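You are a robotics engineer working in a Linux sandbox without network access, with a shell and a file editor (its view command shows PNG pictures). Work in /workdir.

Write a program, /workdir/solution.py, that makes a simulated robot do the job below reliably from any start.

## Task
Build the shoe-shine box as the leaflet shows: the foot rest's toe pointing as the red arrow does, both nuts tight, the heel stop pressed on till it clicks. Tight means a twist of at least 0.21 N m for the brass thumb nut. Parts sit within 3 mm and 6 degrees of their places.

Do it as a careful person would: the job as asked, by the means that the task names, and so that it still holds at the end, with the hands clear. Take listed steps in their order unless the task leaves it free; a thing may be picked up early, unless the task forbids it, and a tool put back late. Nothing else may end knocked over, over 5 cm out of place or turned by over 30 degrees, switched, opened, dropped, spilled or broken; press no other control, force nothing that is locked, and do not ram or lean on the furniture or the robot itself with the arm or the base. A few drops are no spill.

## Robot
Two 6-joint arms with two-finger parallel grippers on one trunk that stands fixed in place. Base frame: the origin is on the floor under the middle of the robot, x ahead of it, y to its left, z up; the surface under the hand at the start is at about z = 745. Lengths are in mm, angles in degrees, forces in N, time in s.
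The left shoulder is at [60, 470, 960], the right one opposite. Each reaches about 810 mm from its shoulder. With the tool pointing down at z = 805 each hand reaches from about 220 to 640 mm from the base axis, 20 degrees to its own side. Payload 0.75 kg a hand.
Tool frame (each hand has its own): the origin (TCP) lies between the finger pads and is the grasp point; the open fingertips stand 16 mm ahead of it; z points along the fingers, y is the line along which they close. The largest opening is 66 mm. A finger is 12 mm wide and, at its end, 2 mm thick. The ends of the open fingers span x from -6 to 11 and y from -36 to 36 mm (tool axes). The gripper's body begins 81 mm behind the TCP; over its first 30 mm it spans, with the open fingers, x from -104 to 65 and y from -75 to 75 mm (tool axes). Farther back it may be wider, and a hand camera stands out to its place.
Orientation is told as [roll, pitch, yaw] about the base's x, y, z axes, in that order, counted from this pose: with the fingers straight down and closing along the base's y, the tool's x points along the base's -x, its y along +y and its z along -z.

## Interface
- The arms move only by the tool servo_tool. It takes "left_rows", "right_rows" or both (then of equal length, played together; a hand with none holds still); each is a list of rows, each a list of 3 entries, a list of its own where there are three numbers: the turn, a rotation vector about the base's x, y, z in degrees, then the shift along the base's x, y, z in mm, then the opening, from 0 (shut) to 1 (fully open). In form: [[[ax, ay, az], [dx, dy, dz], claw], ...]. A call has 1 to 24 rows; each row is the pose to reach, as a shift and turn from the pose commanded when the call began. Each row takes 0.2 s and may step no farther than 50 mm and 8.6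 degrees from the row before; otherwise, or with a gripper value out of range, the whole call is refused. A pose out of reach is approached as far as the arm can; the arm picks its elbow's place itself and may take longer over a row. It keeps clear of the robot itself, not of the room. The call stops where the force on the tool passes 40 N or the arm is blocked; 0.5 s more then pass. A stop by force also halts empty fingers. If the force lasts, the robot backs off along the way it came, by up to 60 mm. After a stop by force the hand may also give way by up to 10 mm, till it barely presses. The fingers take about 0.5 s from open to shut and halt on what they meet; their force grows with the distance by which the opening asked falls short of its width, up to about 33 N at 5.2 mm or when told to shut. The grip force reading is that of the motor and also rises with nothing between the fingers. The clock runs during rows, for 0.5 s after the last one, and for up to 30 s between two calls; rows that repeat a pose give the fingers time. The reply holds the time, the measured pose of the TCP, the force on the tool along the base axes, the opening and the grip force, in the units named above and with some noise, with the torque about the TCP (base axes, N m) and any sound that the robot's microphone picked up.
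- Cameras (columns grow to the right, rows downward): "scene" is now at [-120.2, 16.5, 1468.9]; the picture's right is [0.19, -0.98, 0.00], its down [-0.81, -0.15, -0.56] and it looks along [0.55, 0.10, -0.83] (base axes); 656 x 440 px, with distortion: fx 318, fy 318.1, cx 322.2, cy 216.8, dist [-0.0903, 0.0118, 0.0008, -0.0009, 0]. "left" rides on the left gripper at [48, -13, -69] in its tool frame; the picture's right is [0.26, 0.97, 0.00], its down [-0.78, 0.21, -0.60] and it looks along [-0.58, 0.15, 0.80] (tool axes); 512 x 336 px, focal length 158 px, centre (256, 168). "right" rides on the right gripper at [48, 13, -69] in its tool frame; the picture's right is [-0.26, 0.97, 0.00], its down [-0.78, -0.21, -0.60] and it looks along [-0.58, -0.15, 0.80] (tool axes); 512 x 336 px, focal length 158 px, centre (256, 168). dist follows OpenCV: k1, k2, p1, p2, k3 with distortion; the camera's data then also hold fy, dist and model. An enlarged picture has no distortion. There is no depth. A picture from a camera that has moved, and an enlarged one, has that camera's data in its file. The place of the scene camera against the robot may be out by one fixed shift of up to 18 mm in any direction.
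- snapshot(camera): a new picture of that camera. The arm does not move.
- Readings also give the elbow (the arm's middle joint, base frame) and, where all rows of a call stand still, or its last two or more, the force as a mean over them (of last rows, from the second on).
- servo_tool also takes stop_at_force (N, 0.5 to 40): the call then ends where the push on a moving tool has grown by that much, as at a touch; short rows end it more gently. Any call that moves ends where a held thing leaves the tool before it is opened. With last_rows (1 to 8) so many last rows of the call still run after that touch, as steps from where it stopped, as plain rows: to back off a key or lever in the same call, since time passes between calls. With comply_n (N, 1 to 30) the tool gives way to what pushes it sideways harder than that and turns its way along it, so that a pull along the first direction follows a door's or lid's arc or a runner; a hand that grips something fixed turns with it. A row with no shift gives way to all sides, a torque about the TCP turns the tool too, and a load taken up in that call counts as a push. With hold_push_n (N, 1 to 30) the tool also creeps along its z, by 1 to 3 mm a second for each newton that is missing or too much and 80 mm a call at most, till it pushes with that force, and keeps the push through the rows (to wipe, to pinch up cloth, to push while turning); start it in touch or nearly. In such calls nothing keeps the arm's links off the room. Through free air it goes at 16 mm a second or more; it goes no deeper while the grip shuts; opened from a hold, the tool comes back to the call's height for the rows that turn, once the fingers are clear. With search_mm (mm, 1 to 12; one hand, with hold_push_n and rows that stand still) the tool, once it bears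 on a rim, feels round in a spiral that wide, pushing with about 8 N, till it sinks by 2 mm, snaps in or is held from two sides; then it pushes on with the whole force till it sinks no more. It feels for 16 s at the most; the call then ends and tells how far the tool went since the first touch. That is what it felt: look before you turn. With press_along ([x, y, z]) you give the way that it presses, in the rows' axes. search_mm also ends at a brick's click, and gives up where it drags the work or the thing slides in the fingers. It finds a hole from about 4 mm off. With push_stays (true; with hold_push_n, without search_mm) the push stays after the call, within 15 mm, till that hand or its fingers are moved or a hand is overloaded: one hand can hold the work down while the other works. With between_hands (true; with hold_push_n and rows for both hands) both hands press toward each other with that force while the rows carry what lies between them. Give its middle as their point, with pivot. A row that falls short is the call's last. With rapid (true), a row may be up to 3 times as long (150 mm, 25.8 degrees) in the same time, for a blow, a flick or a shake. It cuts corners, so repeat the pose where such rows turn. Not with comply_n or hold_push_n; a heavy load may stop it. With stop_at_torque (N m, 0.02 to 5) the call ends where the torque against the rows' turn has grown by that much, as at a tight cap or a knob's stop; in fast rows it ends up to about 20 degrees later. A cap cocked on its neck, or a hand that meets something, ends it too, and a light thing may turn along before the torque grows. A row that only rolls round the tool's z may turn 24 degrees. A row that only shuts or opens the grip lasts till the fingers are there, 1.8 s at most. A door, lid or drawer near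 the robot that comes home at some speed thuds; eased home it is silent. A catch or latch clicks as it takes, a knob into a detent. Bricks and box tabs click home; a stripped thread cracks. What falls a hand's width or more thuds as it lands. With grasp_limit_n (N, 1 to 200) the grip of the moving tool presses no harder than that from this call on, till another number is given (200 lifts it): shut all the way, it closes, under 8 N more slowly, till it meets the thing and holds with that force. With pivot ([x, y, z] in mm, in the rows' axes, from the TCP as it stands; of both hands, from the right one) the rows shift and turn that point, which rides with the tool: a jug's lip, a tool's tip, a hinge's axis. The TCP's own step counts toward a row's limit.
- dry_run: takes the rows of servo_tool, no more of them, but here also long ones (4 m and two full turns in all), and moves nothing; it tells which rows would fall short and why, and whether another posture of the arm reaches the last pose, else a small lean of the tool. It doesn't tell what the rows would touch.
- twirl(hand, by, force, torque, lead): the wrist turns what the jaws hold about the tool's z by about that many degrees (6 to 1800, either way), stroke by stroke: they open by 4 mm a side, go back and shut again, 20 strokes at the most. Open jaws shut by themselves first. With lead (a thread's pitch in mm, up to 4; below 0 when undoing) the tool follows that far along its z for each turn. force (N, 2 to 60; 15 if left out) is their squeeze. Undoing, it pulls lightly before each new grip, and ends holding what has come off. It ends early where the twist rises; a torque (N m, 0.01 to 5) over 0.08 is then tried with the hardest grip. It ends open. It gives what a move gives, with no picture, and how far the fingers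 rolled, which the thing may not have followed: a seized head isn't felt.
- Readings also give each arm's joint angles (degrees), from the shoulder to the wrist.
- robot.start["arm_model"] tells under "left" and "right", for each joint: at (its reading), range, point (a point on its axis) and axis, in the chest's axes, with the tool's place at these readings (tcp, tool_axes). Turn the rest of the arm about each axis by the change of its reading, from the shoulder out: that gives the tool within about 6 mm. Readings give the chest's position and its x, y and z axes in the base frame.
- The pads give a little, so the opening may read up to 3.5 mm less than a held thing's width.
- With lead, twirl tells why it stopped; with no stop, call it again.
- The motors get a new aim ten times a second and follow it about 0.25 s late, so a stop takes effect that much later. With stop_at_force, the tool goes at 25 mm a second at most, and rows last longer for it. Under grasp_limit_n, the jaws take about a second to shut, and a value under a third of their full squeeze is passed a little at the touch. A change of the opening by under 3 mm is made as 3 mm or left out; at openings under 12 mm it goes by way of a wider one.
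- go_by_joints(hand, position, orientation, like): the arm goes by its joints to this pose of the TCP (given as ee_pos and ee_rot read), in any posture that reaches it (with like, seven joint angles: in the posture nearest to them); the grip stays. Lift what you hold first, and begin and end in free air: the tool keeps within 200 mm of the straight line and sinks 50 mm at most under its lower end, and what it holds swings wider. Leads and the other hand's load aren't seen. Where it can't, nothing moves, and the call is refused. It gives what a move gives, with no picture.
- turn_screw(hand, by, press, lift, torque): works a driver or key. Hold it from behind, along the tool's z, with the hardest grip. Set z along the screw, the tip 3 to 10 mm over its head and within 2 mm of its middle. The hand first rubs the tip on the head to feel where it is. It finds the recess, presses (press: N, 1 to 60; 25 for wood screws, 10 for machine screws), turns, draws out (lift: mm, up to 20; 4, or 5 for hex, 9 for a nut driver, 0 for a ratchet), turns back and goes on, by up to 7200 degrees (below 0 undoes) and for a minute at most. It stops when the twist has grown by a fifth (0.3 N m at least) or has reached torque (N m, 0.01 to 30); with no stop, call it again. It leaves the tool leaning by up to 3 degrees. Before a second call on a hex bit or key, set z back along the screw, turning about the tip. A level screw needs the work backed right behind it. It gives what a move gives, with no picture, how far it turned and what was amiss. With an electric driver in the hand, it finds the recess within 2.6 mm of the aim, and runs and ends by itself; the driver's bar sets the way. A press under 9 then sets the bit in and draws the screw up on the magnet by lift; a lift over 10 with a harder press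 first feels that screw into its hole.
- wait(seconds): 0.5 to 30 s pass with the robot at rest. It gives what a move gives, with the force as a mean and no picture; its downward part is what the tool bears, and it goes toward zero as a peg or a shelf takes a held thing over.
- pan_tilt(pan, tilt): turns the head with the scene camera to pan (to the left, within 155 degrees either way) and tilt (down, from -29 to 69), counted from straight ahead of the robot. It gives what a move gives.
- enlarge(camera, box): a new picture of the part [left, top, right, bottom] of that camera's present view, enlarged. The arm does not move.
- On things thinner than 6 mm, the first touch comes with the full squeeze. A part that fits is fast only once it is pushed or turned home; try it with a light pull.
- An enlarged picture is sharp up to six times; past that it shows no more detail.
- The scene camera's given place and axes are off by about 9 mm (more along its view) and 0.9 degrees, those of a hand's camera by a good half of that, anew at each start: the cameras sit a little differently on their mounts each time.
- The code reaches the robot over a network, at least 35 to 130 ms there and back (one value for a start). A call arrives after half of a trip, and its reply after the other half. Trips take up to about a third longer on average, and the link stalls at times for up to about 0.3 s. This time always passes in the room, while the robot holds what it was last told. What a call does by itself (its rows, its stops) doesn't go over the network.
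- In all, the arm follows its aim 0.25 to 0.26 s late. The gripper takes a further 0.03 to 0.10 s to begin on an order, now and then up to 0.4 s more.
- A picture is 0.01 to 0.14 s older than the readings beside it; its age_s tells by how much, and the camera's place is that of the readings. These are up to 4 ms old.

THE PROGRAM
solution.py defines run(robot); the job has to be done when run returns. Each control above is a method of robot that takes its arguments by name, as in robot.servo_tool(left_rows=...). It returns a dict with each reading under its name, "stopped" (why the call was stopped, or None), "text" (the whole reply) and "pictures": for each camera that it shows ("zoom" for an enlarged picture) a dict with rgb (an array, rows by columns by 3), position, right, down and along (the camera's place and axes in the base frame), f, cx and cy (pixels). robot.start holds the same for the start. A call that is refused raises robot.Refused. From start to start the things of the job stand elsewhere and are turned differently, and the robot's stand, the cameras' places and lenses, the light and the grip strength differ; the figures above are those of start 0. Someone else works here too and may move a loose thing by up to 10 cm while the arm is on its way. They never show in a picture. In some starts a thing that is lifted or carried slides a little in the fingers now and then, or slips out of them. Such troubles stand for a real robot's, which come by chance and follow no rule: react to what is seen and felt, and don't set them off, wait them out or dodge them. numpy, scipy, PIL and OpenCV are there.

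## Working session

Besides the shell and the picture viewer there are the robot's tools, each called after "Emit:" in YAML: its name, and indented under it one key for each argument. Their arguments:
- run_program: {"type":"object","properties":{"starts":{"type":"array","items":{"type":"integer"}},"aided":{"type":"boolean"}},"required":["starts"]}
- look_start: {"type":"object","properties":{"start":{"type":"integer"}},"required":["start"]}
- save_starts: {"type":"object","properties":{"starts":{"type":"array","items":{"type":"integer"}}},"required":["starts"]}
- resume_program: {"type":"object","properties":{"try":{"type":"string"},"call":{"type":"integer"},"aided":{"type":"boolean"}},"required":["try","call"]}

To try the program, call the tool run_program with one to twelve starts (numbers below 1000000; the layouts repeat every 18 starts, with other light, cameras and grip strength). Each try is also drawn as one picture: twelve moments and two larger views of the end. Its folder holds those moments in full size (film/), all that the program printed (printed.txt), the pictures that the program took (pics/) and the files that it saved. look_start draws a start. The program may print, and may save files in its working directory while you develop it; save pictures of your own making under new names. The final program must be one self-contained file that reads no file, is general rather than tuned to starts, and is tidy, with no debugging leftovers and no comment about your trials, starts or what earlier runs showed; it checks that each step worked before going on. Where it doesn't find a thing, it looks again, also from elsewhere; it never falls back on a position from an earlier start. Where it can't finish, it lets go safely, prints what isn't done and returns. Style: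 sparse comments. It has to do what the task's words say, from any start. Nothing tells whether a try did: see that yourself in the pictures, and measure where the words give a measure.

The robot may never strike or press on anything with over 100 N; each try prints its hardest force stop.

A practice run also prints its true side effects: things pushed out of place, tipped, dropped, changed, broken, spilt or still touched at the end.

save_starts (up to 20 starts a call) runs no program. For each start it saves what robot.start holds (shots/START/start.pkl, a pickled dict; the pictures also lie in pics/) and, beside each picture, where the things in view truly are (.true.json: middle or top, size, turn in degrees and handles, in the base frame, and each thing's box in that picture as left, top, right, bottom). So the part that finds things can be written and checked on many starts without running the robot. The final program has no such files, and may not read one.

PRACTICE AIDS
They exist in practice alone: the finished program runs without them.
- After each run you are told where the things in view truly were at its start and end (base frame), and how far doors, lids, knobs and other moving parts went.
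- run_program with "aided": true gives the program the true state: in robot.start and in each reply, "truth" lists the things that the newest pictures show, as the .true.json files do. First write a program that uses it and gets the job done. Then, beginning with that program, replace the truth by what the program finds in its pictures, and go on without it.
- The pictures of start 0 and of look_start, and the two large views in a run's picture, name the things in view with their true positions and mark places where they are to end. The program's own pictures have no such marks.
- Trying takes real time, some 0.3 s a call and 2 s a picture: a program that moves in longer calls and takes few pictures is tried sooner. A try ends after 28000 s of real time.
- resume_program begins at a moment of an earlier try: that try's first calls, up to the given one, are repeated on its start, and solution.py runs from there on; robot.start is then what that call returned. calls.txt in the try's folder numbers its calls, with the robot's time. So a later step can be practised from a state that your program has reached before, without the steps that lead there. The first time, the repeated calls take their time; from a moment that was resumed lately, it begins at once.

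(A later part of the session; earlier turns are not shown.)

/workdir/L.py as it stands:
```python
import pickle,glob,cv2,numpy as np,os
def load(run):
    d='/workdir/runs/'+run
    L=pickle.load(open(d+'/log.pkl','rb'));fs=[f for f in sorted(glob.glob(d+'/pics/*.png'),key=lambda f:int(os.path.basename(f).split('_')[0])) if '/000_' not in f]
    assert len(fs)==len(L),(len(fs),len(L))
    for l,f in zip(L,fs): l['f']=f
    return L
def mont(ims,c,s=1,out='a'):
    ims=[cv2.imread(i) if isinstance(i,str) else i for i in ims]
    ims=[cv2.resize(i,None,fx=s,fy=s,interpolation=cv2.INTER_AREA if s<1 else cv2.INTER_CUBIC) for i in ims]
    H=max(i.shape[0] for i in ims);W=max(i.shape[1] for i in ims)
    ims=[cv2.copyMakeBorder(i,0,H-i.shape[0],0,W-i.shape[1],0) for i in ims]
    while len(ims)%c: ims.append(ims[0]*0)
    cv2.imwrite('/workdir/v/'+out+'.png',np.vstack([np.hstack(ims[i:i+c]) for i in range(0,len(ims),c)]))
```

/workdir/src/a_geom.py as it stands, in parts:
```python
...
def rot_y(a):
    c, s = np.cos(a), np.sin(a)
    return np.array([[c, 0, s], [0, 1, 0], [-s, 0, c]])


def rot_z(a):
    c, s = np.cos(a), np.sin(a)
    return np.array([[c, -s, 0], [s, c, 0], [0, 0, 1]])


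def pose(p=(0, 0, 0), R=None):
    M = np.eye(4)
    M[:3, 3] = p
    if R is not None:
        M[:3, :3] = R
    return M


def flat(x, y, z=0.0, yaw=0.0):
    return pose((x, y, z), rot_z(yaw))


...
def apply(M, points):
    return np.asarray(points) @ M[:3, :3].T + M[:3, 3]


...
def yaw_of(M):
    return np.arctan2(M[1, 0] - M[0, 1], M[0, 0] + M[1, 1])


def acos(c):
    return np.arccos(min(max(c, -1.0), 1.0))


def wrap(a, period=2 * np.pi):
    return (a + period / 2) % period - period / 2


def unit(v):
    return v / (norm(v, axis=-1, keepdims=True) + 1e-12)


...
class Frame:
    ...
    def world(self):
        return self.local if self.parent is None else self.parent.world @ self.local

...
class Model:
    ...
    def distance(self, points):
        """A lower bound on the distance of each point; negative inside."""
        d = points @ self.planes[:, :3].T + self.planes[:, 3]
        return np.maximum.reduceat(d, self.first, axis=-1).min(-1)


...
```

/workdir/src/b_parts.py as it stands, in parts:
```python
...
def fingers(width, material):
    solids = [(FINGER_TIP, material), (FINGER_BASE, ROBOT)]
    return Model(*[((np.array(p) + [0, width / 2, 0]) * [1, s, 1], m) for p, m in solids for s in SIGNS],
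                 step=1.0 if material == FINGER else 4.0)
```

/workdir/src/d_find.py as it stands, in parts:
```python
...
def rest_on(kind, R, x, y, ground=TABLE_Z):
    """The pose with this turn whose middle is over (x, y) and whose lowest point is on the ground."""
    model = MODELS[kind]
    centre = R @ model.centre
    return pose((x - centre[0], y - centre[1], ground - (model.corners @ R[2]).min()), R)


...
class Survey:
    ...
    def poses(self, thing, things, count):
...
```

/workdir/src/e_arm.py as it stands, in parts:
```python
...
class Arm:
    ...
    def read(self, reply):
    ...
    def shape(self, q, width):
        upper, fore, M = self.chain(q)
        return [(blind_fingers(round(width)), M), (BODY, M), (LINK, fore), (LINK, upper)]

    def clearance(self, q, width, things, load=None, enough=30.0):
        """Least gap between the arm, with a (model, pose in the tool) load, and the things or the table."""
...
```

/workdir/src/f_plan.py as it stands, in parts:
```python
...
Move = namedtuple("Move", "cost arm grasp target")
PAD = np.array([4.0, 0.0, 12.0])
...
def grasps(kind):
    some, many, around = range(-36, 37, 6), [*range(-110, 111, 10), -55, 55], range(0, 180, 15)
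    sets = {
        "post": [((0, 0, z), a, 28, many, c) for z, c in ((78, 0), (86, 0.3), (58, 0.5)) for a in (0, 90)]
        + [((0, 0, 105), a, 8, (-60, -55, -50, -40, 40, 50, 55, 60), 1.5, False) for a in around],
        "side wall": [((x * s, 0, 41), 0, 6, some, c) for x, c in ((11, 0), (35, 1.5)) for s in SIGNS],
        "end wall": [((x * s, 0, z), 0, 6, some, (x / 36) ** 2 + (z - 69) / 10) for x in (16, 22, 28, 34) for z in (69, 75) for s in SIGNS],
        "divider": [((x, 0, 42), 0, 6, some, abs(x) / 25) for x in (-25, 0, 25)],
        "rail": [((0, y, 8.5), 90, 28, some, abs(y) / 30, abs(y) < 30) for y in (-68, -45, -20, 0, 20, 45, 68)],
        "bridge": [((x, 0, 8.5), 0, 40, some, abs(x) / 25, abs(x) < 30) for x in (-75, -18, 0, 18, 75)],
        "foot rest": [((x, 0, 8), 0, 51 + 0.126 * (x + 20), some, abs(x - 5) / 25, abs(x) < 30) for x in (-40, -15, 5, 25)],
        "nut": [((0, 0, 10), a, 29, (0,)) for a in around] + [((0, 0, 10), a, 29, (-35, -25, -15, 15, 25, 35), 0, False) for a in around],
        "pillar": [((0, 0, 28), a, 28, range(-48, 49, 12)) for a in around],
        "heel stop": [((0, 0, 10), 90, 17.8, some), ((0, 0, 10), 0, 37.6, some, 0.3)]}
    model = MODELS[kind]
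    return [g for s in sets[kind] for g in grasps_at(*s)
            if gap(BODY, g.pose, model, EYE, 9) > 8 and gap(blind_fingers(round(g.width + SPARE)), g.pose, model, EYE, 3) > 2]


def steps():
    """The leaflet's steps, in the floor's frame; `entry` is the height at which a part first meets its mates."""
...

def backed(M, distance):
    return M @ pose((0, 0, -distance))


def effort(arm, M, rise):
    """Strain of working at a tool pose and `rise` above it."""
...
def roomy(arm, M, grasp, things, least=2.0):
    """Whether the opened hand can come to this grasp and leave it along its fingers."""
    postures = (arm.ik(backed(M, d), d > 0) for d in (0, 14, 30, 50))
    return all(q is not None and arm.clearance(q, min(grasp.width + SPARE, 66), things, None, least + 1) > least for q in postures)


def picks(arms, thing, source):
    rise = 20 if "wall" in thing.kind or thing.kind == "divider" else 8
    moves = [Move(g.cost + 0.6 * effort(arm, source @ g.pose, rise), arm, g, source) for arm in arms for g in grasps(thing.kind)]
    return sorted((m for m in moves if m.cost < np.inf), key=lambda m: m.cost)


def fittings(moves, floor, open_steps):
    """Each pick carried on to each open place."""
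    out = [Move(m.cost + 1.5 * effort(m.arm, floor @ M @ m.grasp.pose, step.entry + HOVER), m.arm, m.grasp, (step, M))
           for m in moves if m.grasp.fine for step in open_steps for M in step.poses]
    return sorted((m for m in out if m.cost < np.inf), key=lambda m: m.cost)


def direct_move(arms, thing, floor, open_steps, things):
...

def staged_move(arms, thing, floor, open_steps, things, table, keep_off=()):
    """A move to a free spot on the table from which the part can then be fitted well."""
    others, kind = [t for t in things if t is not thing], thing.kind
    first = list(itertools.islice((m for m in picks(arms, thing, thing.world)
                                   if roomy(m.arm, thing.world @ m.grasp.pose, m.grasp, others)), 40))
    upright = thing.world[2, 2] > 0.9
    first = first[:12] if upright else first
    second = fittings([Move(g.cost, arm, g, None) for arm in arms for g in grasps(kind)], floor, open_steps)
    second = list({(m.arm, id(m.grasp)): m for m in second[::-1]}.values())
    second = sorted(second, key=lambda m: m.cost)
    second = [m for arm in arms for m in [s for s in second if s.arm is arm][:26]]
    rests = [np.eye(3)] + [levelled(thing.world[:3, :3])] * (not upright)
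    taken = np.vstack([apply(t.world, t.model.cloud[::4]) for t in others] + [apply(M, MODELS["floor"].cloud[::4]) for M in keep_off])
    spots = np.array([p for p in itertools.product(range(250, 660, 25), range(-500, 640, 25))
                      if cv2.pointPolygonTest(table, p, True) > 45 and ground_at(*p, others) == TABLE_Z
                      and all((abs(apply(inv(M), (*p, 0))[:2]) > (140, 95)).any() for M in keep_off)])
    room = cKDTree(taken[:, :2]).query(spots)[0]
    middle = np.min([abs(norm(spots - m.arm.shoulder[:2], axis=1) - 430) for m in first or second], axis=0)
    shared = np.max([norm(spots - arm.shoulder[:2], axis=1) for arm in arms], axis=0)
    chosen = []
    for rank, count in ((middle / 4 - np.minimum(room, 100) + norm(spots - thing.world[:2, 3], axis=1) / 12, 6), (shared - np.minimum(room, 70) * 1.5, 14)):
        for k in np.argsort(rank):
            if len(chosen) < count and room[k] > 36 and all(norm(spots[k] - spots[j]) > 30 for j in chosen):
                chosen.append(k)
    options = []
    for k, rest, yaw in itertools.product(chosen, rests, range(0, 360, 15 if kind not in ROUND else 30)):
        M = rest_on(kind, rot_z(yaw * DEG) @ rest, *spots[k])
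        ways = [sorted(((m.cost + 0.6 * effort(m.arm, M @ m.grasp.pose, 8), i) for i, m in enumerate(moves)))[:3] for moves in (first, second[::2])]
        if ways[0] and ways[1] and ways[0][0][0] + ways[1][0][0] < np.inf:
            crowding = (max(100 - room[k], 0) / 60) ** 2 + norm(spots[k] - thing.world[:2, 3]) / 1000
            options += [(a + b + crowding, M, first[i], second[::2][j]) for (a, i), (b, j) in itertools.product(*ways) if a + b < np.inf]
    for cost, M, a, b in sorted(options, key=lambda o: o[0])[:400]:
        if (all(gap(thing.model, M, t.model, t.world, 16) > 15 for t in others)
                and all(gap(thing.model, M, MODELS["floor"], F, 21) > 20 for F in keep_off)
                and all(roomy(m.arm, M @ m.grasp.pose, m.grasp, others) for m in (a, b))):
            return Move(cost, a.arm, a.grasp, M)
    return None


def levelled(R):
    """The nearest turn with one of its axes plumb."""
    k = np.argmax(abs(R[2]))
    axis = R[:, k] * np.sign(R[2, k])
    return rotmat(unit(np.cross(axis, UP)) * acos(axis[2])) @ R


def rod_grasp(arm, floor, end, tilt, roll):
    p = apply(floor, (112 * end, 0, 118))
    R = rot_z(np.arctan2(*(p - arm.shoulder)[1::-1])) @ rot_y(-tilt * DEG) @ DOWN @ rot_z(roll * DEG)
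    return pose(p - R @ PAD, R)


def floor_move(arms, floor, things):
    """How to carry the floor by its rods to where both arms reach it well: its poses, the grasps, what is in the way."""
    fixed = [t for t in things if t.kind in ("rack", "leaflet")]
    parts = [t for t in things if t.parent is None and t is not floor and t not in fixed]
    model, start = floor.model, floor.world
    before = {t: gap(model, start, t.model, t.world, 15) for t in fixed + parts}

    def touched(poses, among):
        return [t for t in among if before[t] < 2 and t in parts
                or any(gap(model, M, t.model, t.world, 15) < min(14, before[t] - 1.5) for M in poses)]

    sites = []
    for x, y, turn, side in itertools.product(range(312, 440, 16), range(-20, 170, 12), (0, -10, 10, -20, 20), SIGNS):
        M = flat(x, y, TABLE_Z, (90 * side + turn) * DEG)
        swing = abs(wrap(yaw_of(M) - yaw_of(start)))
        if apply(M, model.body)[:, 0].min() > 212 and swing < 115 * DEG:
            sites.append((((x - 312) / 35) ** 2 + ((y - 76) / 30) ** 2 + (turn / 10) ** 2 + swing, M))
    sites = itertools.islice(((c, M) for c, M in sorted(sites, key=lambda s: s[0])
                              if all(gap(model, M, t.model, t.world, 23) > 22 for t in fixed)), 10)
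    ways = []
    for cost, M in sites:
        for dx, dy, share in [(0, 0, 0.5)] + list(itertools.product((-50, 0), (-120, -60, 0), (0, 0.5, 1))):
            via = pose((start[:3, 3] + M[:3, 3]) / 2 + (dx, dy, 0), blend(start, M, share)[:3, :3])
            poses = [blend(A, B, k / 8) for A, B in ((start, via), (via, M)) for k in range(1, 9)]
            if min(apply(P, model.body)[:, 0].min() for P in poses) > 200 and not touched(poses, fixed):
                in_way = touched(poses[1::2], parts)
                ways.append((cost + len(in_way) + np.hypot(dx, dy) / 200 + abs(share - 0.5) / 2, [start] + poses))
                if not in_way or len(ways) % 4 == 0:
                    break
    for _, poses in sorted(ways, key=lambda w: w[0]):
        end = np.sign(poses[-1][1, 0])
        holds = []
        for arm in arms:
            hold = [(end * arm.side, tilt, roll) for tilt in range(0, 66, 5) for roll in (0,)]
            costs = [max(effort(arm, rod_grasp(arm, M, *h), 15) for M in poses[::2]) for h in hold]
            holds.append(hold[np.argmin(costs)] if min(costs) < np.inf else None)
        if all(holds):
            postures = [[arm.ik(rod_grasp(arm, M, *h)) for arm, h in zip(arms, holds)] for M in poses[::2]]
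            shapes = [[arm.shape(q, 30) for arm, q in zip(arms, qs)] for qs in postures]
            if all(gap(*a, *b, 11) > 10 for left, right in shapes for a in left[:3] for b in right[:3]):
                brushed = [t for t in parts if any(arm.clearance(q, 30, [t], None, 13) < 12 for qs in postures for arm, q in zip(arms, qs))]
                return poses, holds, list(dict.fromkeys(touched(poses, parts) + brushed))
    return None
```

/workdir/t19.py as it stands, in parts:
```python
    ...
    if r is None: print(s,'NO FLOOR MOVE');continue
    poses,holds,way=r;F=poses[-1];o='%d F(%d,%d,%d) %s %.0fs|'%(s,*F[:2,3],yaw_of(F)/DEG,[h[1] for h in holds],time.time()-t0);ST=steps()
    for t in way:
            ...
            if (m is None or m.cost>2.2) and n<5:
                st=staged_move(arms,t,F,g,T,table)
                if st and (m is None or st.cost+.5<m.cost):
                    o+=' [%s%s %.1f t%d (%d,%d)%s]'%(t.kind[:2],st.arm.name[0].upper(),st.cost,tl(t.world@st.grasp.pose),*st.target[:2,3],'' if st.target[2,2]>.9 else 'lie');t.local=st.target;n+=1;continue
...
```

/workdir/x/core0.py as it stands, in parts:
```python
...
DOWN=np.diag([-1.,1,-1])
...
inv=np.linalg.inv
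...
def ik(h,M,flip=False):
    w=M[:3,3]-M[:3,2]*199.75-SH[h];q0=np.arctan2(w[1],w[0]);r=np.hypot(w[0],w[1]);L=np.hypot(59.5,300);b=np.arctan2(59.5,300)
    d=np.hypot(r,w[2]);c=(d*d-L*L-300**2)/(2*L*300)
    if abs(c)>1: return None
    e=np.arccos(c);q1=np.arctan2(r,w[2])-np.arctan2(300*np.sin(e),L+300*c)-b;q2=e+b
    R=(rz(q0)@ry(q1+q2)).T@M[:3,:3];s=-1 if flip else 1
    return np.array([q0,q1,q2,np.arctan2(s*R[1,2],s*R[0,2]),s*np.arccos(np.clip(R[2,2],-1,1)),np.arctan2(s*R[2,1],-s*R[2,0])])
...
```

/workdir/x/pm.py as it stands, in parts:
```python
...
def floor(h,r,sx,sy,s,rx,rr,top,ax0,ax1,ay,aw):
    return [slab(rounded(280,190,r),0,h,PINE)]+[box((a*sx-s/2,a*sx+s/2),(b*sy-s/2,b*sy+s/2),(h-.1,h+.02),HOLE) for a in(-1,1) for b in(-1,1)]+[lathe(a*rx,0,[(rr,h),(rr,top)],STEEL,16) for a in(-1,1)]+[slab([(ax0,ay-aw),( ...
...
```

```bash
cd /workdir; export OMP_NUM_THREADS=1 OPENBLAS_NUM_THREADS=1
python3 - <<'E'
p='/workdir/src/f_plan.py';s=open(p).read()
s=s.replace("[((0, 0, 105), a, 8, (-60, -55, -50, -40, 40, 50, 55, 60), 1.5, False) for a in around]","[((0, 0, 107), a, 8, (-62, -57, -52, -45, 45, 52, 57, 62), 1.5, False) for a in range(0, 180, 10)]")
s=s.replace('''[((0, 0, 10), 90, 17.8, some), ((0, 0, 10), 0, 37.6, some, 0.3)]}''','''[((0, 0, 10), a, w, tilts, a / 300, tilts is not some) for a, w in ((90, 17.8), (0, 37.6)) for tilts in ((0,), some)]}''')
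s=s.replace("a / 300, tilts is not some)","(a == 0) / 3, tilts is not some)")
s=s.replace('''def backed(M, distance):
    return M @ pose((0, 0, -distance))
''','''def backed(M, distance):
    """The tool drawn upward within the plane of its fingers."""
    return pose(distance * unit(UP - M[2, 1] * M[:3, 1])) @ M
''').replace("and leave it along its fingers.","and leave it.")
a=s.index("def staged_move");b=s.index("def levelled")
s=s[:a]+'''def free_spots(things, table, keep_off):
    """Spots on the bare table, and the room around each."""
    taken = np.vstack([apply(t.world, t.model.cloud) for t in things] + [apply(M, MODELS["floor"].cloud) for M in keep_off])
    spots = np.array([p for p in itertools.product(range(250, 700, 25), range(-550, 680, 25)) if cv2.pointPolygonTest(table, p, True) > 50])
    for M, model in [(t.world, t.model) for t in things] + [(M, MODELS["floor"]) for M in keep_off]:
        spots = spots[model.distance(apply(inv(M), np.c_[spots, np.full(len(spots), TABLE_Z + 3)])) > 0]
    room = cKDTree(taken[:, :2]).query(spots)[0]
    return spots[room > 34], room[room > 34]


def staged_move(arms, thing, floor, open_steps, things, table, keep_off=(), leave=False):
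    """A move to a free spot on the table from which the part is fitted more easily."""
    others, kind, source = [t for t in things if t is not thing], thing.kind, thing.world
    upright = source[2, 2] > 0.9
    first = list(itertools.islice((m for m in picks(arms, thing, source) if roomy(m.arm, source @ m.grasp.pose, m.grasp, others)),
                                  16 if upright else 40))
    second = []
    for arm in arms:
        ends = fittings([Move(g.cost, arm, g, None) for g in grasps(kind)], floor, open_steps)
        second += list({id(m.grasp): m for m in ends[::-1]}.values())[::-1] if ends else []
        if ends and first and all(m.arm is not arm for m in first):
            second += [Move(ends[0].cost + 1.3 + g.cost, arm, g, None) for g in grasps(kind) if not g.fine][::2]
    second = [m for arm in arms for fine in (True, False)
              for m in sorted((s for s in second if s.arm is arm and s.grasp.fine == fine), key=lambda s: s.cost)[:26 if fine else 80]]
    if not first or not second:
        return None
    spots, room = free_spots(others, table, keep_off)
    radii = {arm: norm(spots - arm.shoulder[:2], axis=1) for arm in arms}
    ranks = [(abs(radii[first[0].arm] - 450) / 4 - np.minimum(room, 100) + norm(spots - source[:2, 3], axis=1) / 10, 6),
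             (abs(radii[first[0].arm] - 600) / 2 - np.minimum(room, 90), 9)]
    if not leave and min(second, key=lambda m: m.cost).arm is not first[0].arm:
        ranks.append((np.maximum(*radii.values()) - 1.5 * np.minimum(room, 70), 15))
    chosen, options = [], []
    for rank, count in ranks:
        for k in np.argsort(rank):
            if len(chosen) < count and all(norm(spots[k] - spots[j]) > 30 for j in chosen):
                chosen.append(k)
    rests = [np.eye(3)] + [levelled(source[:3, :3])] * (not upright)
    for k, rest, yaw in itertools.product(chosen, rests, range(0, 360, 15 if kind not in ROUND else 45)):
        M = rest_on(kind, rot_z(yaw * DEG) @ rest, *spots[k])
        puts = sorted((m.cost + 0.6 * effort(m.arm, M @ m.grasp.pose, 8), i) for i, m in enumerate(first))[:2]
        if puts[0][0] < np.inf:
            takes = sorted((m.cost + 0.6 * effort(m.arm, M @ m.grasp.pose, 8), i) for i, m in enumerate(second))[:3]
            crowding = (max(100 - room[k], 0) / 60) ** 2 + norm(spots[k] - source[:2, 3]) / 1000
            options += [(a + b + crowding, M, first[i], second[j]) for (a, i), (b, j) in itertools.product(puts, takes) if a + b < np.inf]
    for cost, M, a, b in sorted(options, key=lambda o: o[0]):
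        if (all(gap(thing.model, M, t.model, t.world, 16) > 15 for t in others)
                and all(gap(thing.model, M, MODELS["floor"], F, 21) > 20 for F in keep_off)
                and all(roomy(m.arm, M @ m.grasp.pose, m.grasp, others) for m in (a, b))):
            return Move(cost, a.arm, a.grasp, M)
    return None


'''+s[b:]
a=s.index("def rod_grasp");b=s.index("def floor_move")
s=s[:a]+'''def rod_grasp(arm, floor, end, tilt, swing, roll):
    p = apply(floor, (112 * end, 0, 118))
    R = rot_z(np.arctan2(*(p - arm.shoulder)[1::-1]) + swing * DEG) @ rot_y(-tilt * DEG) @ DOWN @ rot_z(roll * DEG)
    return pose(p - R @ PAD, R)


def rod_holds(arms, poses, ends):
    """A hold on its rod for each arm that lasts through these poses of the floor."""
    ranked = []
    for arm, end in zip(arms, ends):
        holds = [(end, *h) for h in itertools.product(range(0, 60, 8), (0, -30, 30, -70, 70), (0, 180))]
        costs = [max(effort(arm, rod_grasp(arm, M, *h), 15) for M in (poses[0], poses[len(poses) // 2], poses[-1])) for h in holds]
        ranked.append(sorted((c, h) for c, h in zip(costs, holds) if c < 3)[:12])
    for (_, left), (_, right) in sorted(itertools.product(*ranked), key=lambda pair: pair[0][0] + pair[1][0]):
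        postures = [[arm.ik(rod_grasp(arm, M, *h)) for arm, h in zip(arms, (left, right))] for M in poses]
        if all(q is not None for qs in postures for q in qs) and all(
                gap(*a, *b, 21) > 20 for qs in postures[::2] for a in arms[0].shape(qs[0], 66)[:3] for b in arms[1].shape(qs[1], 66)[:3]):
            return (left, right), postures
    return None


'''+s[b:]
a=s.index("        end = np.sign(poses[-1][1, 0])")
s=s[:a]+'''        ends = [np.sign(poses[-1][1, 0]) * arm.side for arm in arms]
        for cuts in ((0, 16), (0, 8, 16)):
            legs = [(poses[a:b + 1], rod_holds(arms, poses[a:b + 1], ends)) for a, b in zip(cuts, cuts[1:])]
            if all(holds for _, holds in legs):
                brushed = [t for t in parts if any(arm.clearance(q, 40, [t], None, 13) < 12
                                                   for _, holds in legs for qs in holds[1][::2] for arm, q in zip(arms, qs))]
                return [(leg, holds[0]) for leg, holds in legs], list(dict.fromkeys(touched(poses, parts) + brushed))
    return None
'''
s=s.replace("where both arms reach it well: its poses, the grasps, what is in the way.","where both arms reach it well: legs of (poses, holds), and what is in the way.")
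open(p,'w').write(s)
p='/workdir/t19.py';s=open(p).read()
s=s.replace("poses,holds,way=r;","legs,way=r;poses=[M for l in legs for M in l[0]];holds=[l[1] for l in legs];").replace("[h[1] for h in holds]","[[h[1:] for h in hh] for hh in holds]").replace("poses[::2])","poses[::2],True)")
s=s.replace("""                st=staged_move(arms,t,F,g,T,table)
""","""                for t in ([t] if m else cand):
                    st=staged_move(arms,t,F,g,T,table)
                    if st: break
""")
open(p,'w').write(s)
E
python3 t19.py 0 1 2 3 4 5 6 7 8 & python3 t19.py 9 10 11 12 13 14 15 16 17; wait
```

```text
9 F(312,28,-90) [[(8, 0, 0), (8, 0, 0)]] 0s| | poL0.1/0 poL2.1/40 [poL 1.9 t49 (650,525)] poL0.2/10 [poL 4.3 t56 (575,75)] poL0.5/19 siL0.1/0 siL0.1/0 enL0.3/0 enL1.6/29 diL0.1/0 raR0.1/6 [raR 1.4 t24 (475,50)] raL0.2/6 brR0.1/0 nuR0.0/0 [nuR 2.5 t0 (475,-50)] [nuR 0.9 t25 (475,50)] nuL0.1/0 piR0.0/0 piR0.2/11 foR0.2/0 [heR 2.6 t12 (500,-25)] [heL 1.2 t24 (475,50)] heL0.2/0 13s
0 F(312,76,-90) [[(0, 0, 0), (40, 30, 180)]] 1s| c:pos(275,325) | poL0.1/0 poL0.1/0 poL1.1/29 [poL 0.5 t19 (575,175)] poL0.2/10 siL0.1/0 siL0.1/0 enL0.3/0 enL0.4/6 diL0.1/0 raR0.1/0 [raR 1.3 t17 (475,0)] raL0.5/18 brR0.2/11 nuR0.0/0 nut FAIL piR0.1/0 piR0.7/24 foR1.1/29 [heR 2.5 t11 (500,-25)] heel stop FAIL 14s
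10 F(312,76,-90) [[(0, 0, 0), (16, 0, 0)]] 0s| c:nut(300,-275) | poL1.0/29 poL1.1/29 [poL 1.8 t49 (525,150)] poL0.1/0 [poL 4.3 t56 (525,150)] poL0.2/10 siL0.1/0 siL0.1/0 enL0.3/0 enL0.4/6 diL0.1/0 raR0.1/0 [raR 1.9 t36 (500,25)] raL0.5/18 brR0.2/11 nuR0.0/0 [nuR 2.4 t0 (475,-50)] [nuR 1.9 t25 (500,25)] [nuL 0.3 t14 (500,125)] nuL0.0/0 piR0.1/0 piR0.7/24 foR0.4/11 [heR 2.3 t11 (500,-25)] [heL 0.6 t24 (500,125)] heL0.1/0 13s
1 F(312,76,-90) [[(0, 0, 0), (24, 0, 0)]] 0s| c:pil(275,-175) c:post FAIL | poL0.0/0 poL0.1/0 poL0.5/19 [poL 1.2 t38 (525,175)] poL0.0/0 siL0.1/0 siL0.1/0 enL0.3/0 enL0.4/6 diL0.1/0 raR0.1/0 [raR 1.7 t24 (500,25)] raL0.8/24 brR0.2/11 nuR0.0/0 nut FAIL piR0.1/0 piR0.7/24 [foR 0.5 t6 (502,-273)] foR0.3/11 [heR 2.5 t11 (500,-25)] heel stop FAIL 18s
11 F(312,40,-90) [[(16, 0, 0), (8, 0, 0)]] 0s| c:pos(275,275) c:pos(500,525) c:nut(300,-300) | poL0.0/0 poL0.1/0 poL1.8/40 [poL 1.2 t29 (525,100)] poL0.2/10 siL0.1/0 siL0.1/0 enL0.3/0 enL1.0/24 diL0.1/0 raR0.1/0 rail FAIL brR0.1/6 nuR0.0/0 [nuR 2.5 t0 (475,-50)] [nuR 0.9 t25 (475,50)] nuL0.1/0 piR0.0/0 piR0.5/11 foR0.2/6 [heR 1.9 t30 (475,50)] heL0.1/0 14s
2 F(312,76,-90) [[(16, 0, 0), (16, 0, 0)]] 0s| | poL0.1/0 poL0.5/19 poL1.8/40 [poL 4.0 t57 (600,575)] poL0.0/0 siL0.1/0 siL0.1/0 enL0.3/0 enL0.4/6 diL0.1/0 raR0.1/6 [raR 1.3 t18 (475,0)] raL0.5/18 brR0.2/11 nuR0.0/0 nut FAIL piR0.1/0 piR0.7/24 foR0.3/11 [heR 2.4 t12 (500,-25)] heel stop FAIL 10s
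12 F(312,52,-90) [[(8, 0, 0), (16, 0, 0)]] 0s| c:pos(300,300) c:post FAIL c:nut(325,-200) | poL0.0/0 poL1.1/29 poL1.9/40 [poL 2.2 t5 (575,150)] poL0.5/19 siL0.1/0 siL0.1/0 enL0.3/0 enL0.7/18 diL0.1/0 raR0.1/0 [raR 1.3 t24 (475,50)] raL0.2/6 brR0.1/6 nuR0.0/0 [nuR 2.4 t0 (475,-50)] [nuR 1.7 t14 (500,-25)] nut FAIL piR0.0/0 piR0.7/24 [foR 0.8 t24 (501,-272)] foR0.2/6 [heR 2.7 t24 (475,0)] [heL 0.4 t18 (500,125)] heL0.1/0 20s
3 F(312,100,-90) [[(8, 0, 0), (48, -30, 0)]] 0s| c:nut(275,-125) c:nut(375,-325) | poL0.1/0 poL1.8/40 [poL 2.8 t55 (450,675)] poL0.1/0 [poL 4.1 t20 (501,104)lie] [poR 1.7 t34 (500,50)] poL0.2/10 siL0.1/0 siL0.1/0 enL0.3/0 enL0.3/0 diL0.1/0 raR0.1/6 [raR 1.5 t36 (500,50)] raL0.3/11 brR1.0/29 nuR0.0/0 nut FAIL piR0.2/11 piR1.4/36 [foR 0.6 t0 (451,-123)] foR0.5/18 [heR 2.3 t17 (475,0)] [heL 0.4 t18 (500,100)] heL0.1/0 24s
13 F(312,76,-90) [[(0, 0, 0), (24, 0, 0)]] 1s| c:bri(400,-325) c:nut(600,-400) | poL0.0/0 poL0.1/0 poL0.1/0 [poL 0.5 t9 (525,150)] poL0.2/10 siL0.1/0 siL0.1/0 enL0.3/0 enL0.4/6 diL0.1/0 raR0.1/6 [raR 2.1 t36 (475,25)] raL0.3/11 brR0.2/11 nuR0.0/0 [nuL 0.9 t35 (525,125)] nuL0.0/0 piR0.1/0 piR0.6/24 [foR 0.6 t12 (477,-223)] foR0.3/11 [heR 2.3 t12 (500,-25)] heel stop FAIL 10s
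4 F(312,76,-90) [[(24, 0, 0), (16, 0, 0)]] 0s| | poL0.1/0 poL0.1/0 poL0.2/10 [poL 3.4 t44 (575,625)] poL0.2/10 siL0.1/0 siL0.1/0 enL0.3/0 enL0.4/6 diL0.1/0 raR0.1/0 [raR 1.7 t24 (500,25)] raL0.8/24 brR0.2/11 nuR0.0/0 nut FAIL piR0.1/0 piR1.4/36 [foR 0.9 t24 (477,-198)] foR0.3/11 [heR 2.4 t12 (500,-25)] heel stop FAIL 13s
14 F(312,76,-90) [[(0, 0, 0), (16, 0, 0)]] 0s| c:pos(600,575) | poL0.0/0 poL0.1/0 [poL 3.5 t51 (525,150)] poL0.1/0 [poL 1.4 t39 (650,550)] poL0.2/10 siL0.1/0 siL0.1/0 enL0.3/0 enL0.4/6 diL0.1/0 raR0.1/0 [raR 1.4 t17 (475,0)] raL0.5/18 brR0.2/11 nuR0.0/0 nut FAIL piR0.1/0 piR0.7/24 [foR 0.5 t6 (522,-300)] foR0.4/11 [heR 2.5 t17 (500,-25)] heel stop FAIL 11s
5 F(312,76,-90) [[(40, -30, 180), (24, 0, 0)]] 2s| c:pos(325,350) c:pil(275,-250) | poL0.0/0 poL0.1/0 poL0.1/0 poL1.2/29 siL0.1/0 siL0.1/0 enL0.3/0 enL0.4/6 diL0.1/0 raR0.1/0 [raR 1.4 t24 (475,0)] raL0.3/11 brR0.2/11 nuR0.0/0 nut FAIL piR0.1/0 piR0.6/24 [foR 1.1 t30 (527,-351)] foR0.3/11 [heR 2.2 t12 (500,-25)] heel stop FAIL 15s
15 NO FLOOR MOVE
16 F(312,76,-90) [[(0, 0, 0), (40, 30, 180)]] 0s| | poL0.0/0 poL0.5/19 poL0.8/19 [poL 1.6 t34 (600,625)] poL0.2/10 siL0.1/0 siL0.1/0 enL0.3/0 enL0.4/6 diL0.1/0 raR0.1/0 [raR 1.4 t17 (475,0)] raL0.5/18 [brR 3.9 t24 (650,-350)] brR0.2/11 nuR0.0/0 nut FAIL piR0.1/0 piR0.7/24 foR0.3/11 [heR 2.1 t11 (500,-25)] heel stop FAIL 8s
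17 F(312,76,-90) [[(8, 0, 0), (0, 0, 0)]] 0s| | poL0.0/0 poL0.1/0 poL0.8/19 poL1.0/29 siL0.1/0 siL0.1/0 enL0.3/0 enL0.4/6 diL0.1/0 raR0.1/0 [raR 3.3 t36 (475,50)] raL0.1/6 brR0.2/11 nuR0.0/0 [nuR 2.0 t14 (500,-25)] nut FAIL piR0.1/0 piR0.7/24 foR0.4/11 [heR 2.4 t11 (500,-25)] [heL 0.6 t24 (500,100)] heL0.1/0 5s
6 F(312,16,-90) [[(16, 0, 0), (16, 0, 0)]] 0s| c:pos(325,250) | poL0.1/0 poL0.1/0 [poL 3.8 t60 (650,525)] poL0.1/10 [poL 4.1 t51 (475,-50)] poR0.2/10 siL0.1/0 siL0.1/0 enL0.3/0 [enL 1.5 t11 (475,0)] end wall FAIL diL0.1/0 raR0.1/0 [raR 1.4 t24 (475,50)] raL0.2/6 brR0.0/0 nuR0.0/0 [nuR 2.4 t0 (475,-50)] [nuR 1.8 t14 (500,-25)] [nuR 0.9 t25 (475,50)] nuL0.1/0 piR0.0/0 piR0.2/11 foR0.2/0 [heR 2.5 t11 (500,-25)] [heL 1.2 t24 (475,50)] heL0.2/0 16s
7 F(312,100,-90) [[(0, 0, 0), (48, -30, 0)]] 0s| c:pil(475,-350) c:nut(375,-225) | poL0.0/0 poL1.8/40 [poL 4.3 t56 (525,225)] poL0.1/0 post FAIL siL0.1/0 siL0.1/0 enL0.3/0 enL0.3/0 diL0.1/0 raR0.1/0 [raR 2.2 t30 (475,50)] raL0.1/6 brR0.4/18 nuR0.0/0 nut FAIL piR0.2/11 piR2.5/48 [foR 0.6 t0 (472,-226)] foR0.5/18 [heR 1.8 t6 (325,-150)] [heR 1.7 t0 (325,-150)] [heR 1.7 t0 (325,-150)] [heR 1.7 t0 (325,-150)] [heR 1.7 t0 (325,-150)] heel stop FAIL 21s
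8 F(312,76,90) [[(0, 0, 0), (48, 30, 0)]] 0s| c:bri(475,-275) | poL0.1/0 poL0.1/0 poL1.9/40 [poL 2.3 t54 (600,625)] poL0.0/0 siL0.1/0 siL0.1/0 enL0.3/0 enL1.1/6 diL0.1/0 raR0.7/24 [raR 1.6 t30 (475,0)] raL0.3/11 brR0.2/11 nuR0.0/0 [nuR 2.0 t25 (500,25)] [nuL 0.3 t14 (500,125)] nuL0.0/0 piR0.1/0 piR0.7/24 foR1.0/29 heR0.1/0 8s
```

```bash
cd /workdir; export OMP_NUM_THREADS=1 OPENBLAS_NUM_THREADS=1
python3 - <<'E'
p='/workdir/src/f_plan.py';s=open(p).read()
s=s.replace('''for a in range(0, 180, 10)],''','''for a in range(0, 180, 10)]
        + [((0, 0, z), a + off, 28 + 0.38 * abs(off), (-110, -90, -70, 70, 90, 110), 1 + abs(off) / 12, False)
           for z in (40, 58, 78) for a in (0, 90) for off in (-22, -12, 12, 22)]
        + [((0, 0, z), a, 28, (-120, -105, -90, -75, -60, 60, 75, 90, 105, 120), 0.8, False) for z in (28, 42) for a in (0, 90)],''')
a=s.index("def staged_move");b=s.index("def levelled")
s=s[:a]+'''def staged_move(arms, thing, floor, open_steps, things, table, keep_off=()):
    """A move to a free spot on the table from which the part is fitted more easily."""
    others, kind, source = [t for t in things if t is not thing], thing.kind, thing.world
    upright = source[2, 2] > 0.9
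    first = list(itertools.islice((m for m in picks(arms, thing, source) if roomy(m.arm, source @ m.grasp.pose, m.grasp, others)),
                                  16 if upright else 50))
    ends = fittings([Move(g.cost, arm, g, None) for arm in arms for g in grasps(kind)], floor, open_steps)
    second = list({id(m.grasp): m for m in ends[::-1] if m.arm is ends[0].arm}.values())
    second = sorted(second, key=lambda m: m.cost)[:26 if upright else 70]
    if not first or not second:
        return None
    second += [Move(second[0].cost + 1.5 + g.cost, second[0].arm, g, None) for g in grasps(kind) if not g.fine and kind != "post"][::2]
    spots, room = free_spots(others, table, keep_off)
    giver, taker = (norm(spots - moves[0].arm.shoulder[:2], axis=1) for moves in (first, second))
    away, roominess = norm(spots - source[:2, 3], axis=1), np.minimum(room, 60 + thing.model.radius / 2)
    ranks = [abs(taker - 450) / 4 + away / 10, abs(giver - 590) / 2 + away / 20, np.maximum(np.maximum(giver, taker), 550) / 2 + away / 4]
    chosen, options = [], []
    for n, rank in enumerate(ranks):
        for k in np.argsort(rank - roominess):
            if len(chosen) < 6 * (n + 1) and all(norm(spots[k] - spots[j]) > 30 for j in chosen):
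                chosen.append(k)
    rests = [np.eye(3)] + [levelled(source[:3, :3])] * (not upright)
    for k, rest, yaw in itertools.product(chosen, rests, range(0, 360, 15 if kind not in ROUND else 45)):
        M = rest_on(kind, rot_z(yaw * DEG) @ rest, *spots[k])
        if all(gap(thing.model, M, model, W, 19) > 18 for model, W in [(t.model, t.world) for t in others] + [(MODELS["floor"], F) for F in keep_off]):
            puts = sorted((m.cost + 0.6 * effort(m.arm, M @ m.grasp.pose, 8), i) for i, m in enumerate(first))[:2]
            if puts[0][0] < np.inf:
                takes = sorted((m.cost + 0.6 * effort(m.arm, M @ m.grasp.pose, 8), i) for i, m in enumerate(second))[:3]
                crowding = (max(90 - room[k], 0) / 60) ** 2 + away[k] / 1000
                options += [(a + b + crowding, M, first[i], second[j]) for (a, i), (b, j) in itertools.product(puts, takes) if a + b < np.inf]
    for cost, M, a, b in sorted(options, key=lambda o: o[0]):
        if all(roomy(m.arm, M @ m.grasp.pose, m.grasp, others) for m in (a, b)):
            return Move(cost, a.arm, a.grasp, M)
    return None


'''+s[b:]
a=s.index("    sites = []");b=s.index("    ways = []")
s=s[:a]+'''    sites = []
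    for x, y, turn, way in itertools.product(range(302, 440, 12), range(0, 190, 10), (0, -8, 8, -16, 16), SIGNS):
        M = flat(x, y * worker.side, TABLE_Z, (90 * way + turn) * DEG)
        swing = abs(wrap(yaw_of(M) - yaw_of(start)))
        far = max(norm(apply(M, (112 * s, 0, 0))[:2] - worker.shoulder[:2]) for s in SIGNS)
        if apply(M, model.body)[:, 0].min() > 204 and swing < 115 * DEG and far < 590:
            sites.append(((max(far - 525, 0) / 25) ** 2 + x / 50 + y / 150 + (turn / 12) ** 2 + swing, M))
    sites = itertools.islice(((c, M) for c, M in sorted(sites, key=lambda s: s[0])
                              if all(gap(model, M, t.model, t.world, 16) > 15 for t in fixed)), 12)
'''+s[b:]
s=s.replace("def floor_move(arms, floor, things):","def floor_move(arms, worker, floor, things):").replace("to where both arms reach it well:","to where the worker reaches it well:")
s=s.replace("for P in poses) > 200","for P in poses) > 196").replace("((0, 16), (0, 8, 16))","((0, 16), (0, 8, 16), (0, 3, 9, 16))").replace("range(0, 60, 8), (0, -30, 30, -70, 70)","range(0, 60, 6), (0, -25, 25, -70, 70)").replace("if c < 3)","if c < 4.5)")
s=s.replace("    parts = [t for t in things if t.parent is None and t is not floor and t not in fixed]","    parts = [t for t in things if t.parent is None and t is not floor and t not in fixed]")
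open(p,'w').write(s)
E
cat > t19.py <<'E'
exec(open('x/dv2.py').read())
W=pickle.load(open('x/worlds.pkl','rb'));arms=[Arm('left'),Arm('right')]
def tl(M): return acos(-M[2,2])/DEG
for s in map(int,sys.argv[1:]):
    t0=time.time();T=[Frame(M,kind=k) for k,M in W[s][0]];table=W[s][1];o=str(s);ST=steps()
    rack=[t for t in T if t.kind=='rack'][0];floor=[t for t in T if t.kind=='floor'][0];T+=[Frame(flat(x,0,6,np.pi/2),rack,kind=kk) for x,kk in RACK_SLOTS]
    for gi,g in enumerate(ST):
        if gi in(0,4):
            r=floor_move(arms,arms[gi>0],floor,T)
            if r is None: o+=' NO FLOOR MOVE';break
            legs,way=r;poses=[M for l in legs for M in l[0]];F=poses[-1];o+=' F(%d,%d,%d)%s'%(*F[:2,3],yaw_of(F)/DEG,[[h[1] for h in l[1]] for l in legs])
            for t in way:
                m=staged_move(arms,t,F,[g for g in ST if g[0].kind==t.kind][0] if (t.kind=='post')==(gi==0) else [g for g in ST if g[0].kind==t.kind][0],T,table,poses[::2]) if (t.kind=='post')==(gi==0) else staged_move(arms,t,flat(302,-95,745,yaw_of(F)),[g for g in ST if g[0].kind==t.kind][0],T,table,poses[::2]+[flat(302,-95,745,np.pi/2)])
                if m: o+=' c:%s(%d,%d)'%(t.kind[:3],*m.target[:2,3]);t.local=m.target
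                else: o+=' c:%s FAIL'%t.kind
            floor.local=F;o+=' |'
        g=list(g);n=0
        while g:
            cand=[t for t in T if t.kind==g[0].kind and t.parent is not floor]
            d=[(direct_move(arms,t,F,g,T),t) for t in cand];good=[x for x in d if x[0]]
            m,t=min(good,key=lambda x:x[0].cost) if good else (None,cand[0])
            if (m is None or m.cost>1.5) and n<5:
                for t in ([t] if m else cand):
                    st=staged_move(arms,t,F,g,T,table)
                    if st: break
                if st and (m is None or st.cost+.3<m.cost):
                    o+=' [%s%s %.1f t%d (%d,%d)%s]'%(t.kind[:2],st.arm.name[0].upper(),st.cost,tl(t.world@st.grasp.pose),*st.target[:2,3],'' if st.target[2,2]>.9 else 'lie');t.local=st.target;n+=1;continue
            if m is None: o+=' %s FAIL'%t.kind;step=g[0];M=step.poses[0]
            else:
                step,M=m.target
                if m.cost>.6 or m.arm is not arms[gi>3]: o+=' %s%s%.1f/%d'%(t.kind[:2],m.arm.name[0].upper(),m.cost,tl(F@M@m.grasp.pose))
            t.parent,t.local=floor,M;g=[x for x in g if x is not step]
    print(o,'%.0fs'%(time.time()-t0),flush=True)
E
python3 t19.py 0 1 2 3 4 5 6 7 8 & python3 t19.py 9 10 11 12 13 14 15 16 17; wait
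```

```text
9 NO FLOOR MOVE 0s
0 F(302,110,90)[[30, 0]] c:pos(300,350) | poL1.2/29 F(302,-110,90)[[0, 0]] c:bri(500,-175) c:nut(275,-350) | foR1.4/29 10s
10 F(302,110,-90)[[0, 12]] c:nut(275,325) | poL1.0/29 poL1.0/29 [poL 1.8 t49 (525,150)] [poL 4.2 t56 (550,175)] F(302,-110,-90)[[0, 0]] c:bri(550,-125) c:hee(275,-325) | raR1.5/36 nuL0.0/0 18s
1 F(302,110,-90)[[0, 24]] c:pil(275,-350) c:post FAIL | [poL 1.2 t38 (550,200)] F(302,-110,-90)[[0, 0]] c:bri(500,-75) c:nut(550,-400) | 21s
2 F(302,80,-90)[[18, 18]] | [poL 1.3 t40 (600,550)] [poL 4.4 t57 (500,-75)] poR0.2/10 F(302,-110,-90)[[0, 0]] c:pil(300,-375) c:bri(500,-150) | [nuR 2.5 t24 (475,0)] [nuL 0.2 t14 (475,100)] nuL0.0/0 12s
11 F(302,70,-90)[[18, 6]] c:pos(325,300) c:pil(275,-325) c:bri(575,-475) c:nut FAIL | [poL 1.4 t39 (600,525)] [poL 1.4 t29 (475,-25)] poR0.2/10 F(302,-110,-90)[[0, 0]] c:nut(500,-150) | rail FAIL [heR 0.2 t12 (625,-500)] 26s
3 F(302,130,-90)[[6, 42]] c:nut(325,375) | poL1.8/40 [poL 2.8 t55 (450,675)] post FAIL F(302,-110,-90)[[0, 0]] c:pil(300,-350) c:nut(425,-350) | raR1.1/29 brR1.0/24 [nuL 1.9 t0 (275,150)] [nuL 1.7 t0 (275,150)] [nuL 1.7 t0 (275,150)] [nuL 1.7 t0 (275,150)] [nuL 1.7 t0 (275,150)] nut FAIL 22s
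4 F(302,110,-90)[[18, 18]] | [poL 3.2 t44 (600,600)] F(302,-110,-90)[[0, 0]] c:nut(300,-400) | piR1.4/36 foR0.7/24 7s
12 F(302,90,-90)[[6, 18]] c:pos(300,325) c:post FAIL c:nut FAIL | poL1.1/29 poL1.9/40 [poL 2.1 t5 (475,-25)] poR0.2/10 F(302,-110,-90)[[0, 0]] c:nut(475,-75) | foR0.8/24 [heR 0.6 t24 (600,-500)] 31s
5 F(302,120,90)[[6, 54], [0, 36], [0, 12]] c:pos(275,-125) | poR0.1/0 poL1.2/29 F(302,-110,90)[[0, 0]] c:pil(300,-350) c:nut(400,-400) | foR1.0/29 15s
13 F(326,100,-90)[[0, 18]] c:nut FAIL | [poL 0.8 t19 (275,-125)] poR0.1/0 F(302,-110,-90)[[0, 0]] c:nut(375,-350) c:hee(275,-325) | raR1.6/36 [nuL 0.9 t35 (550,150)] nuL0.0/0 19s
6 F(302,70,-90)[[18, 12]] c:pos(325,300) c:bri(300,-400) c:nut FAIL c:nut FAIL | [poL 3.7 t60 (600,525)] [poL 3.7 t51 (500,-100)] poR0.1/0 F(302,-110,-90)[[0, 0]] c:nut(500,-150) c:nut(575,-200) | 17s
14 F(302,110,-90)[[0, 12]] c:pos(525,575) | [poL 1.3 t39 (625,550)] [poL 3.5 t51 (525,125)] F(302,-110,-90)[[0, 0]] c:nut(300,-350) | 23s
7 F(302,150,-90)[[0, 36]] | [poL 1.3 t39 (600,675)] [poL 4.2 t56 (575,250)] post FAIL F(302,-110,-90)[[0, 0]] c:pil(425,-325) c:nut(525,-350) c:hee(325,-400) | raR1.8/29 [nuR 2.2 t15 (475,0)] [nuL 0.2 t14 (475,100)] nuL0.0/0 [piR 1.6 t48 (600,-275)] 18s
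8 F(302,110,90)[[0, 42]] | [poL 1.3 t39 (550,200)] [poL 2.4 t54 (575,625)] enL1.0/6 F(302,-110,90)[[0, 0]] c:pil(475,-300) c:nut(325,-350) c:nut(500,-225) | raR0.7/24 raR1.1/29 brR0.9/24 foR1.0/29 12s
15 F(326,70,82)[[12, 54], [0, 12]] c:pos(275,-125) c:bri(375,-325) | poR0.1/0 [poL 3.8 t51 (500,-100)] poR0.0/0 F(302,-110,90)[[0, 0]] c:hee(500,-125) c:nut(525,-200) | foR1.0/24 18s
16 F(302,110,-90)[[0, 42]] | poL0.8/19 [poL 1.5 t34 (600,625)] F(302,-110,-90)[[0, 0]] c:pil(325,-400) c:foo(502,-223) c:nut(400,-450) | [brR 3.8 t24 (600,-325)] 13s
17 F(302,80,-90)[[12, 0]] | poL0.8/19 poL1.0/29 F(302,-110,-90)[[0, 0]] c:pil(275,-375) c:bri(525,-125) | [raR 3.0 t36 (475,125)] raL0.1/0 [nuR 0.7 t25 (350,-325)] [heR 0.5 t18 (575,-400)] 12s
```

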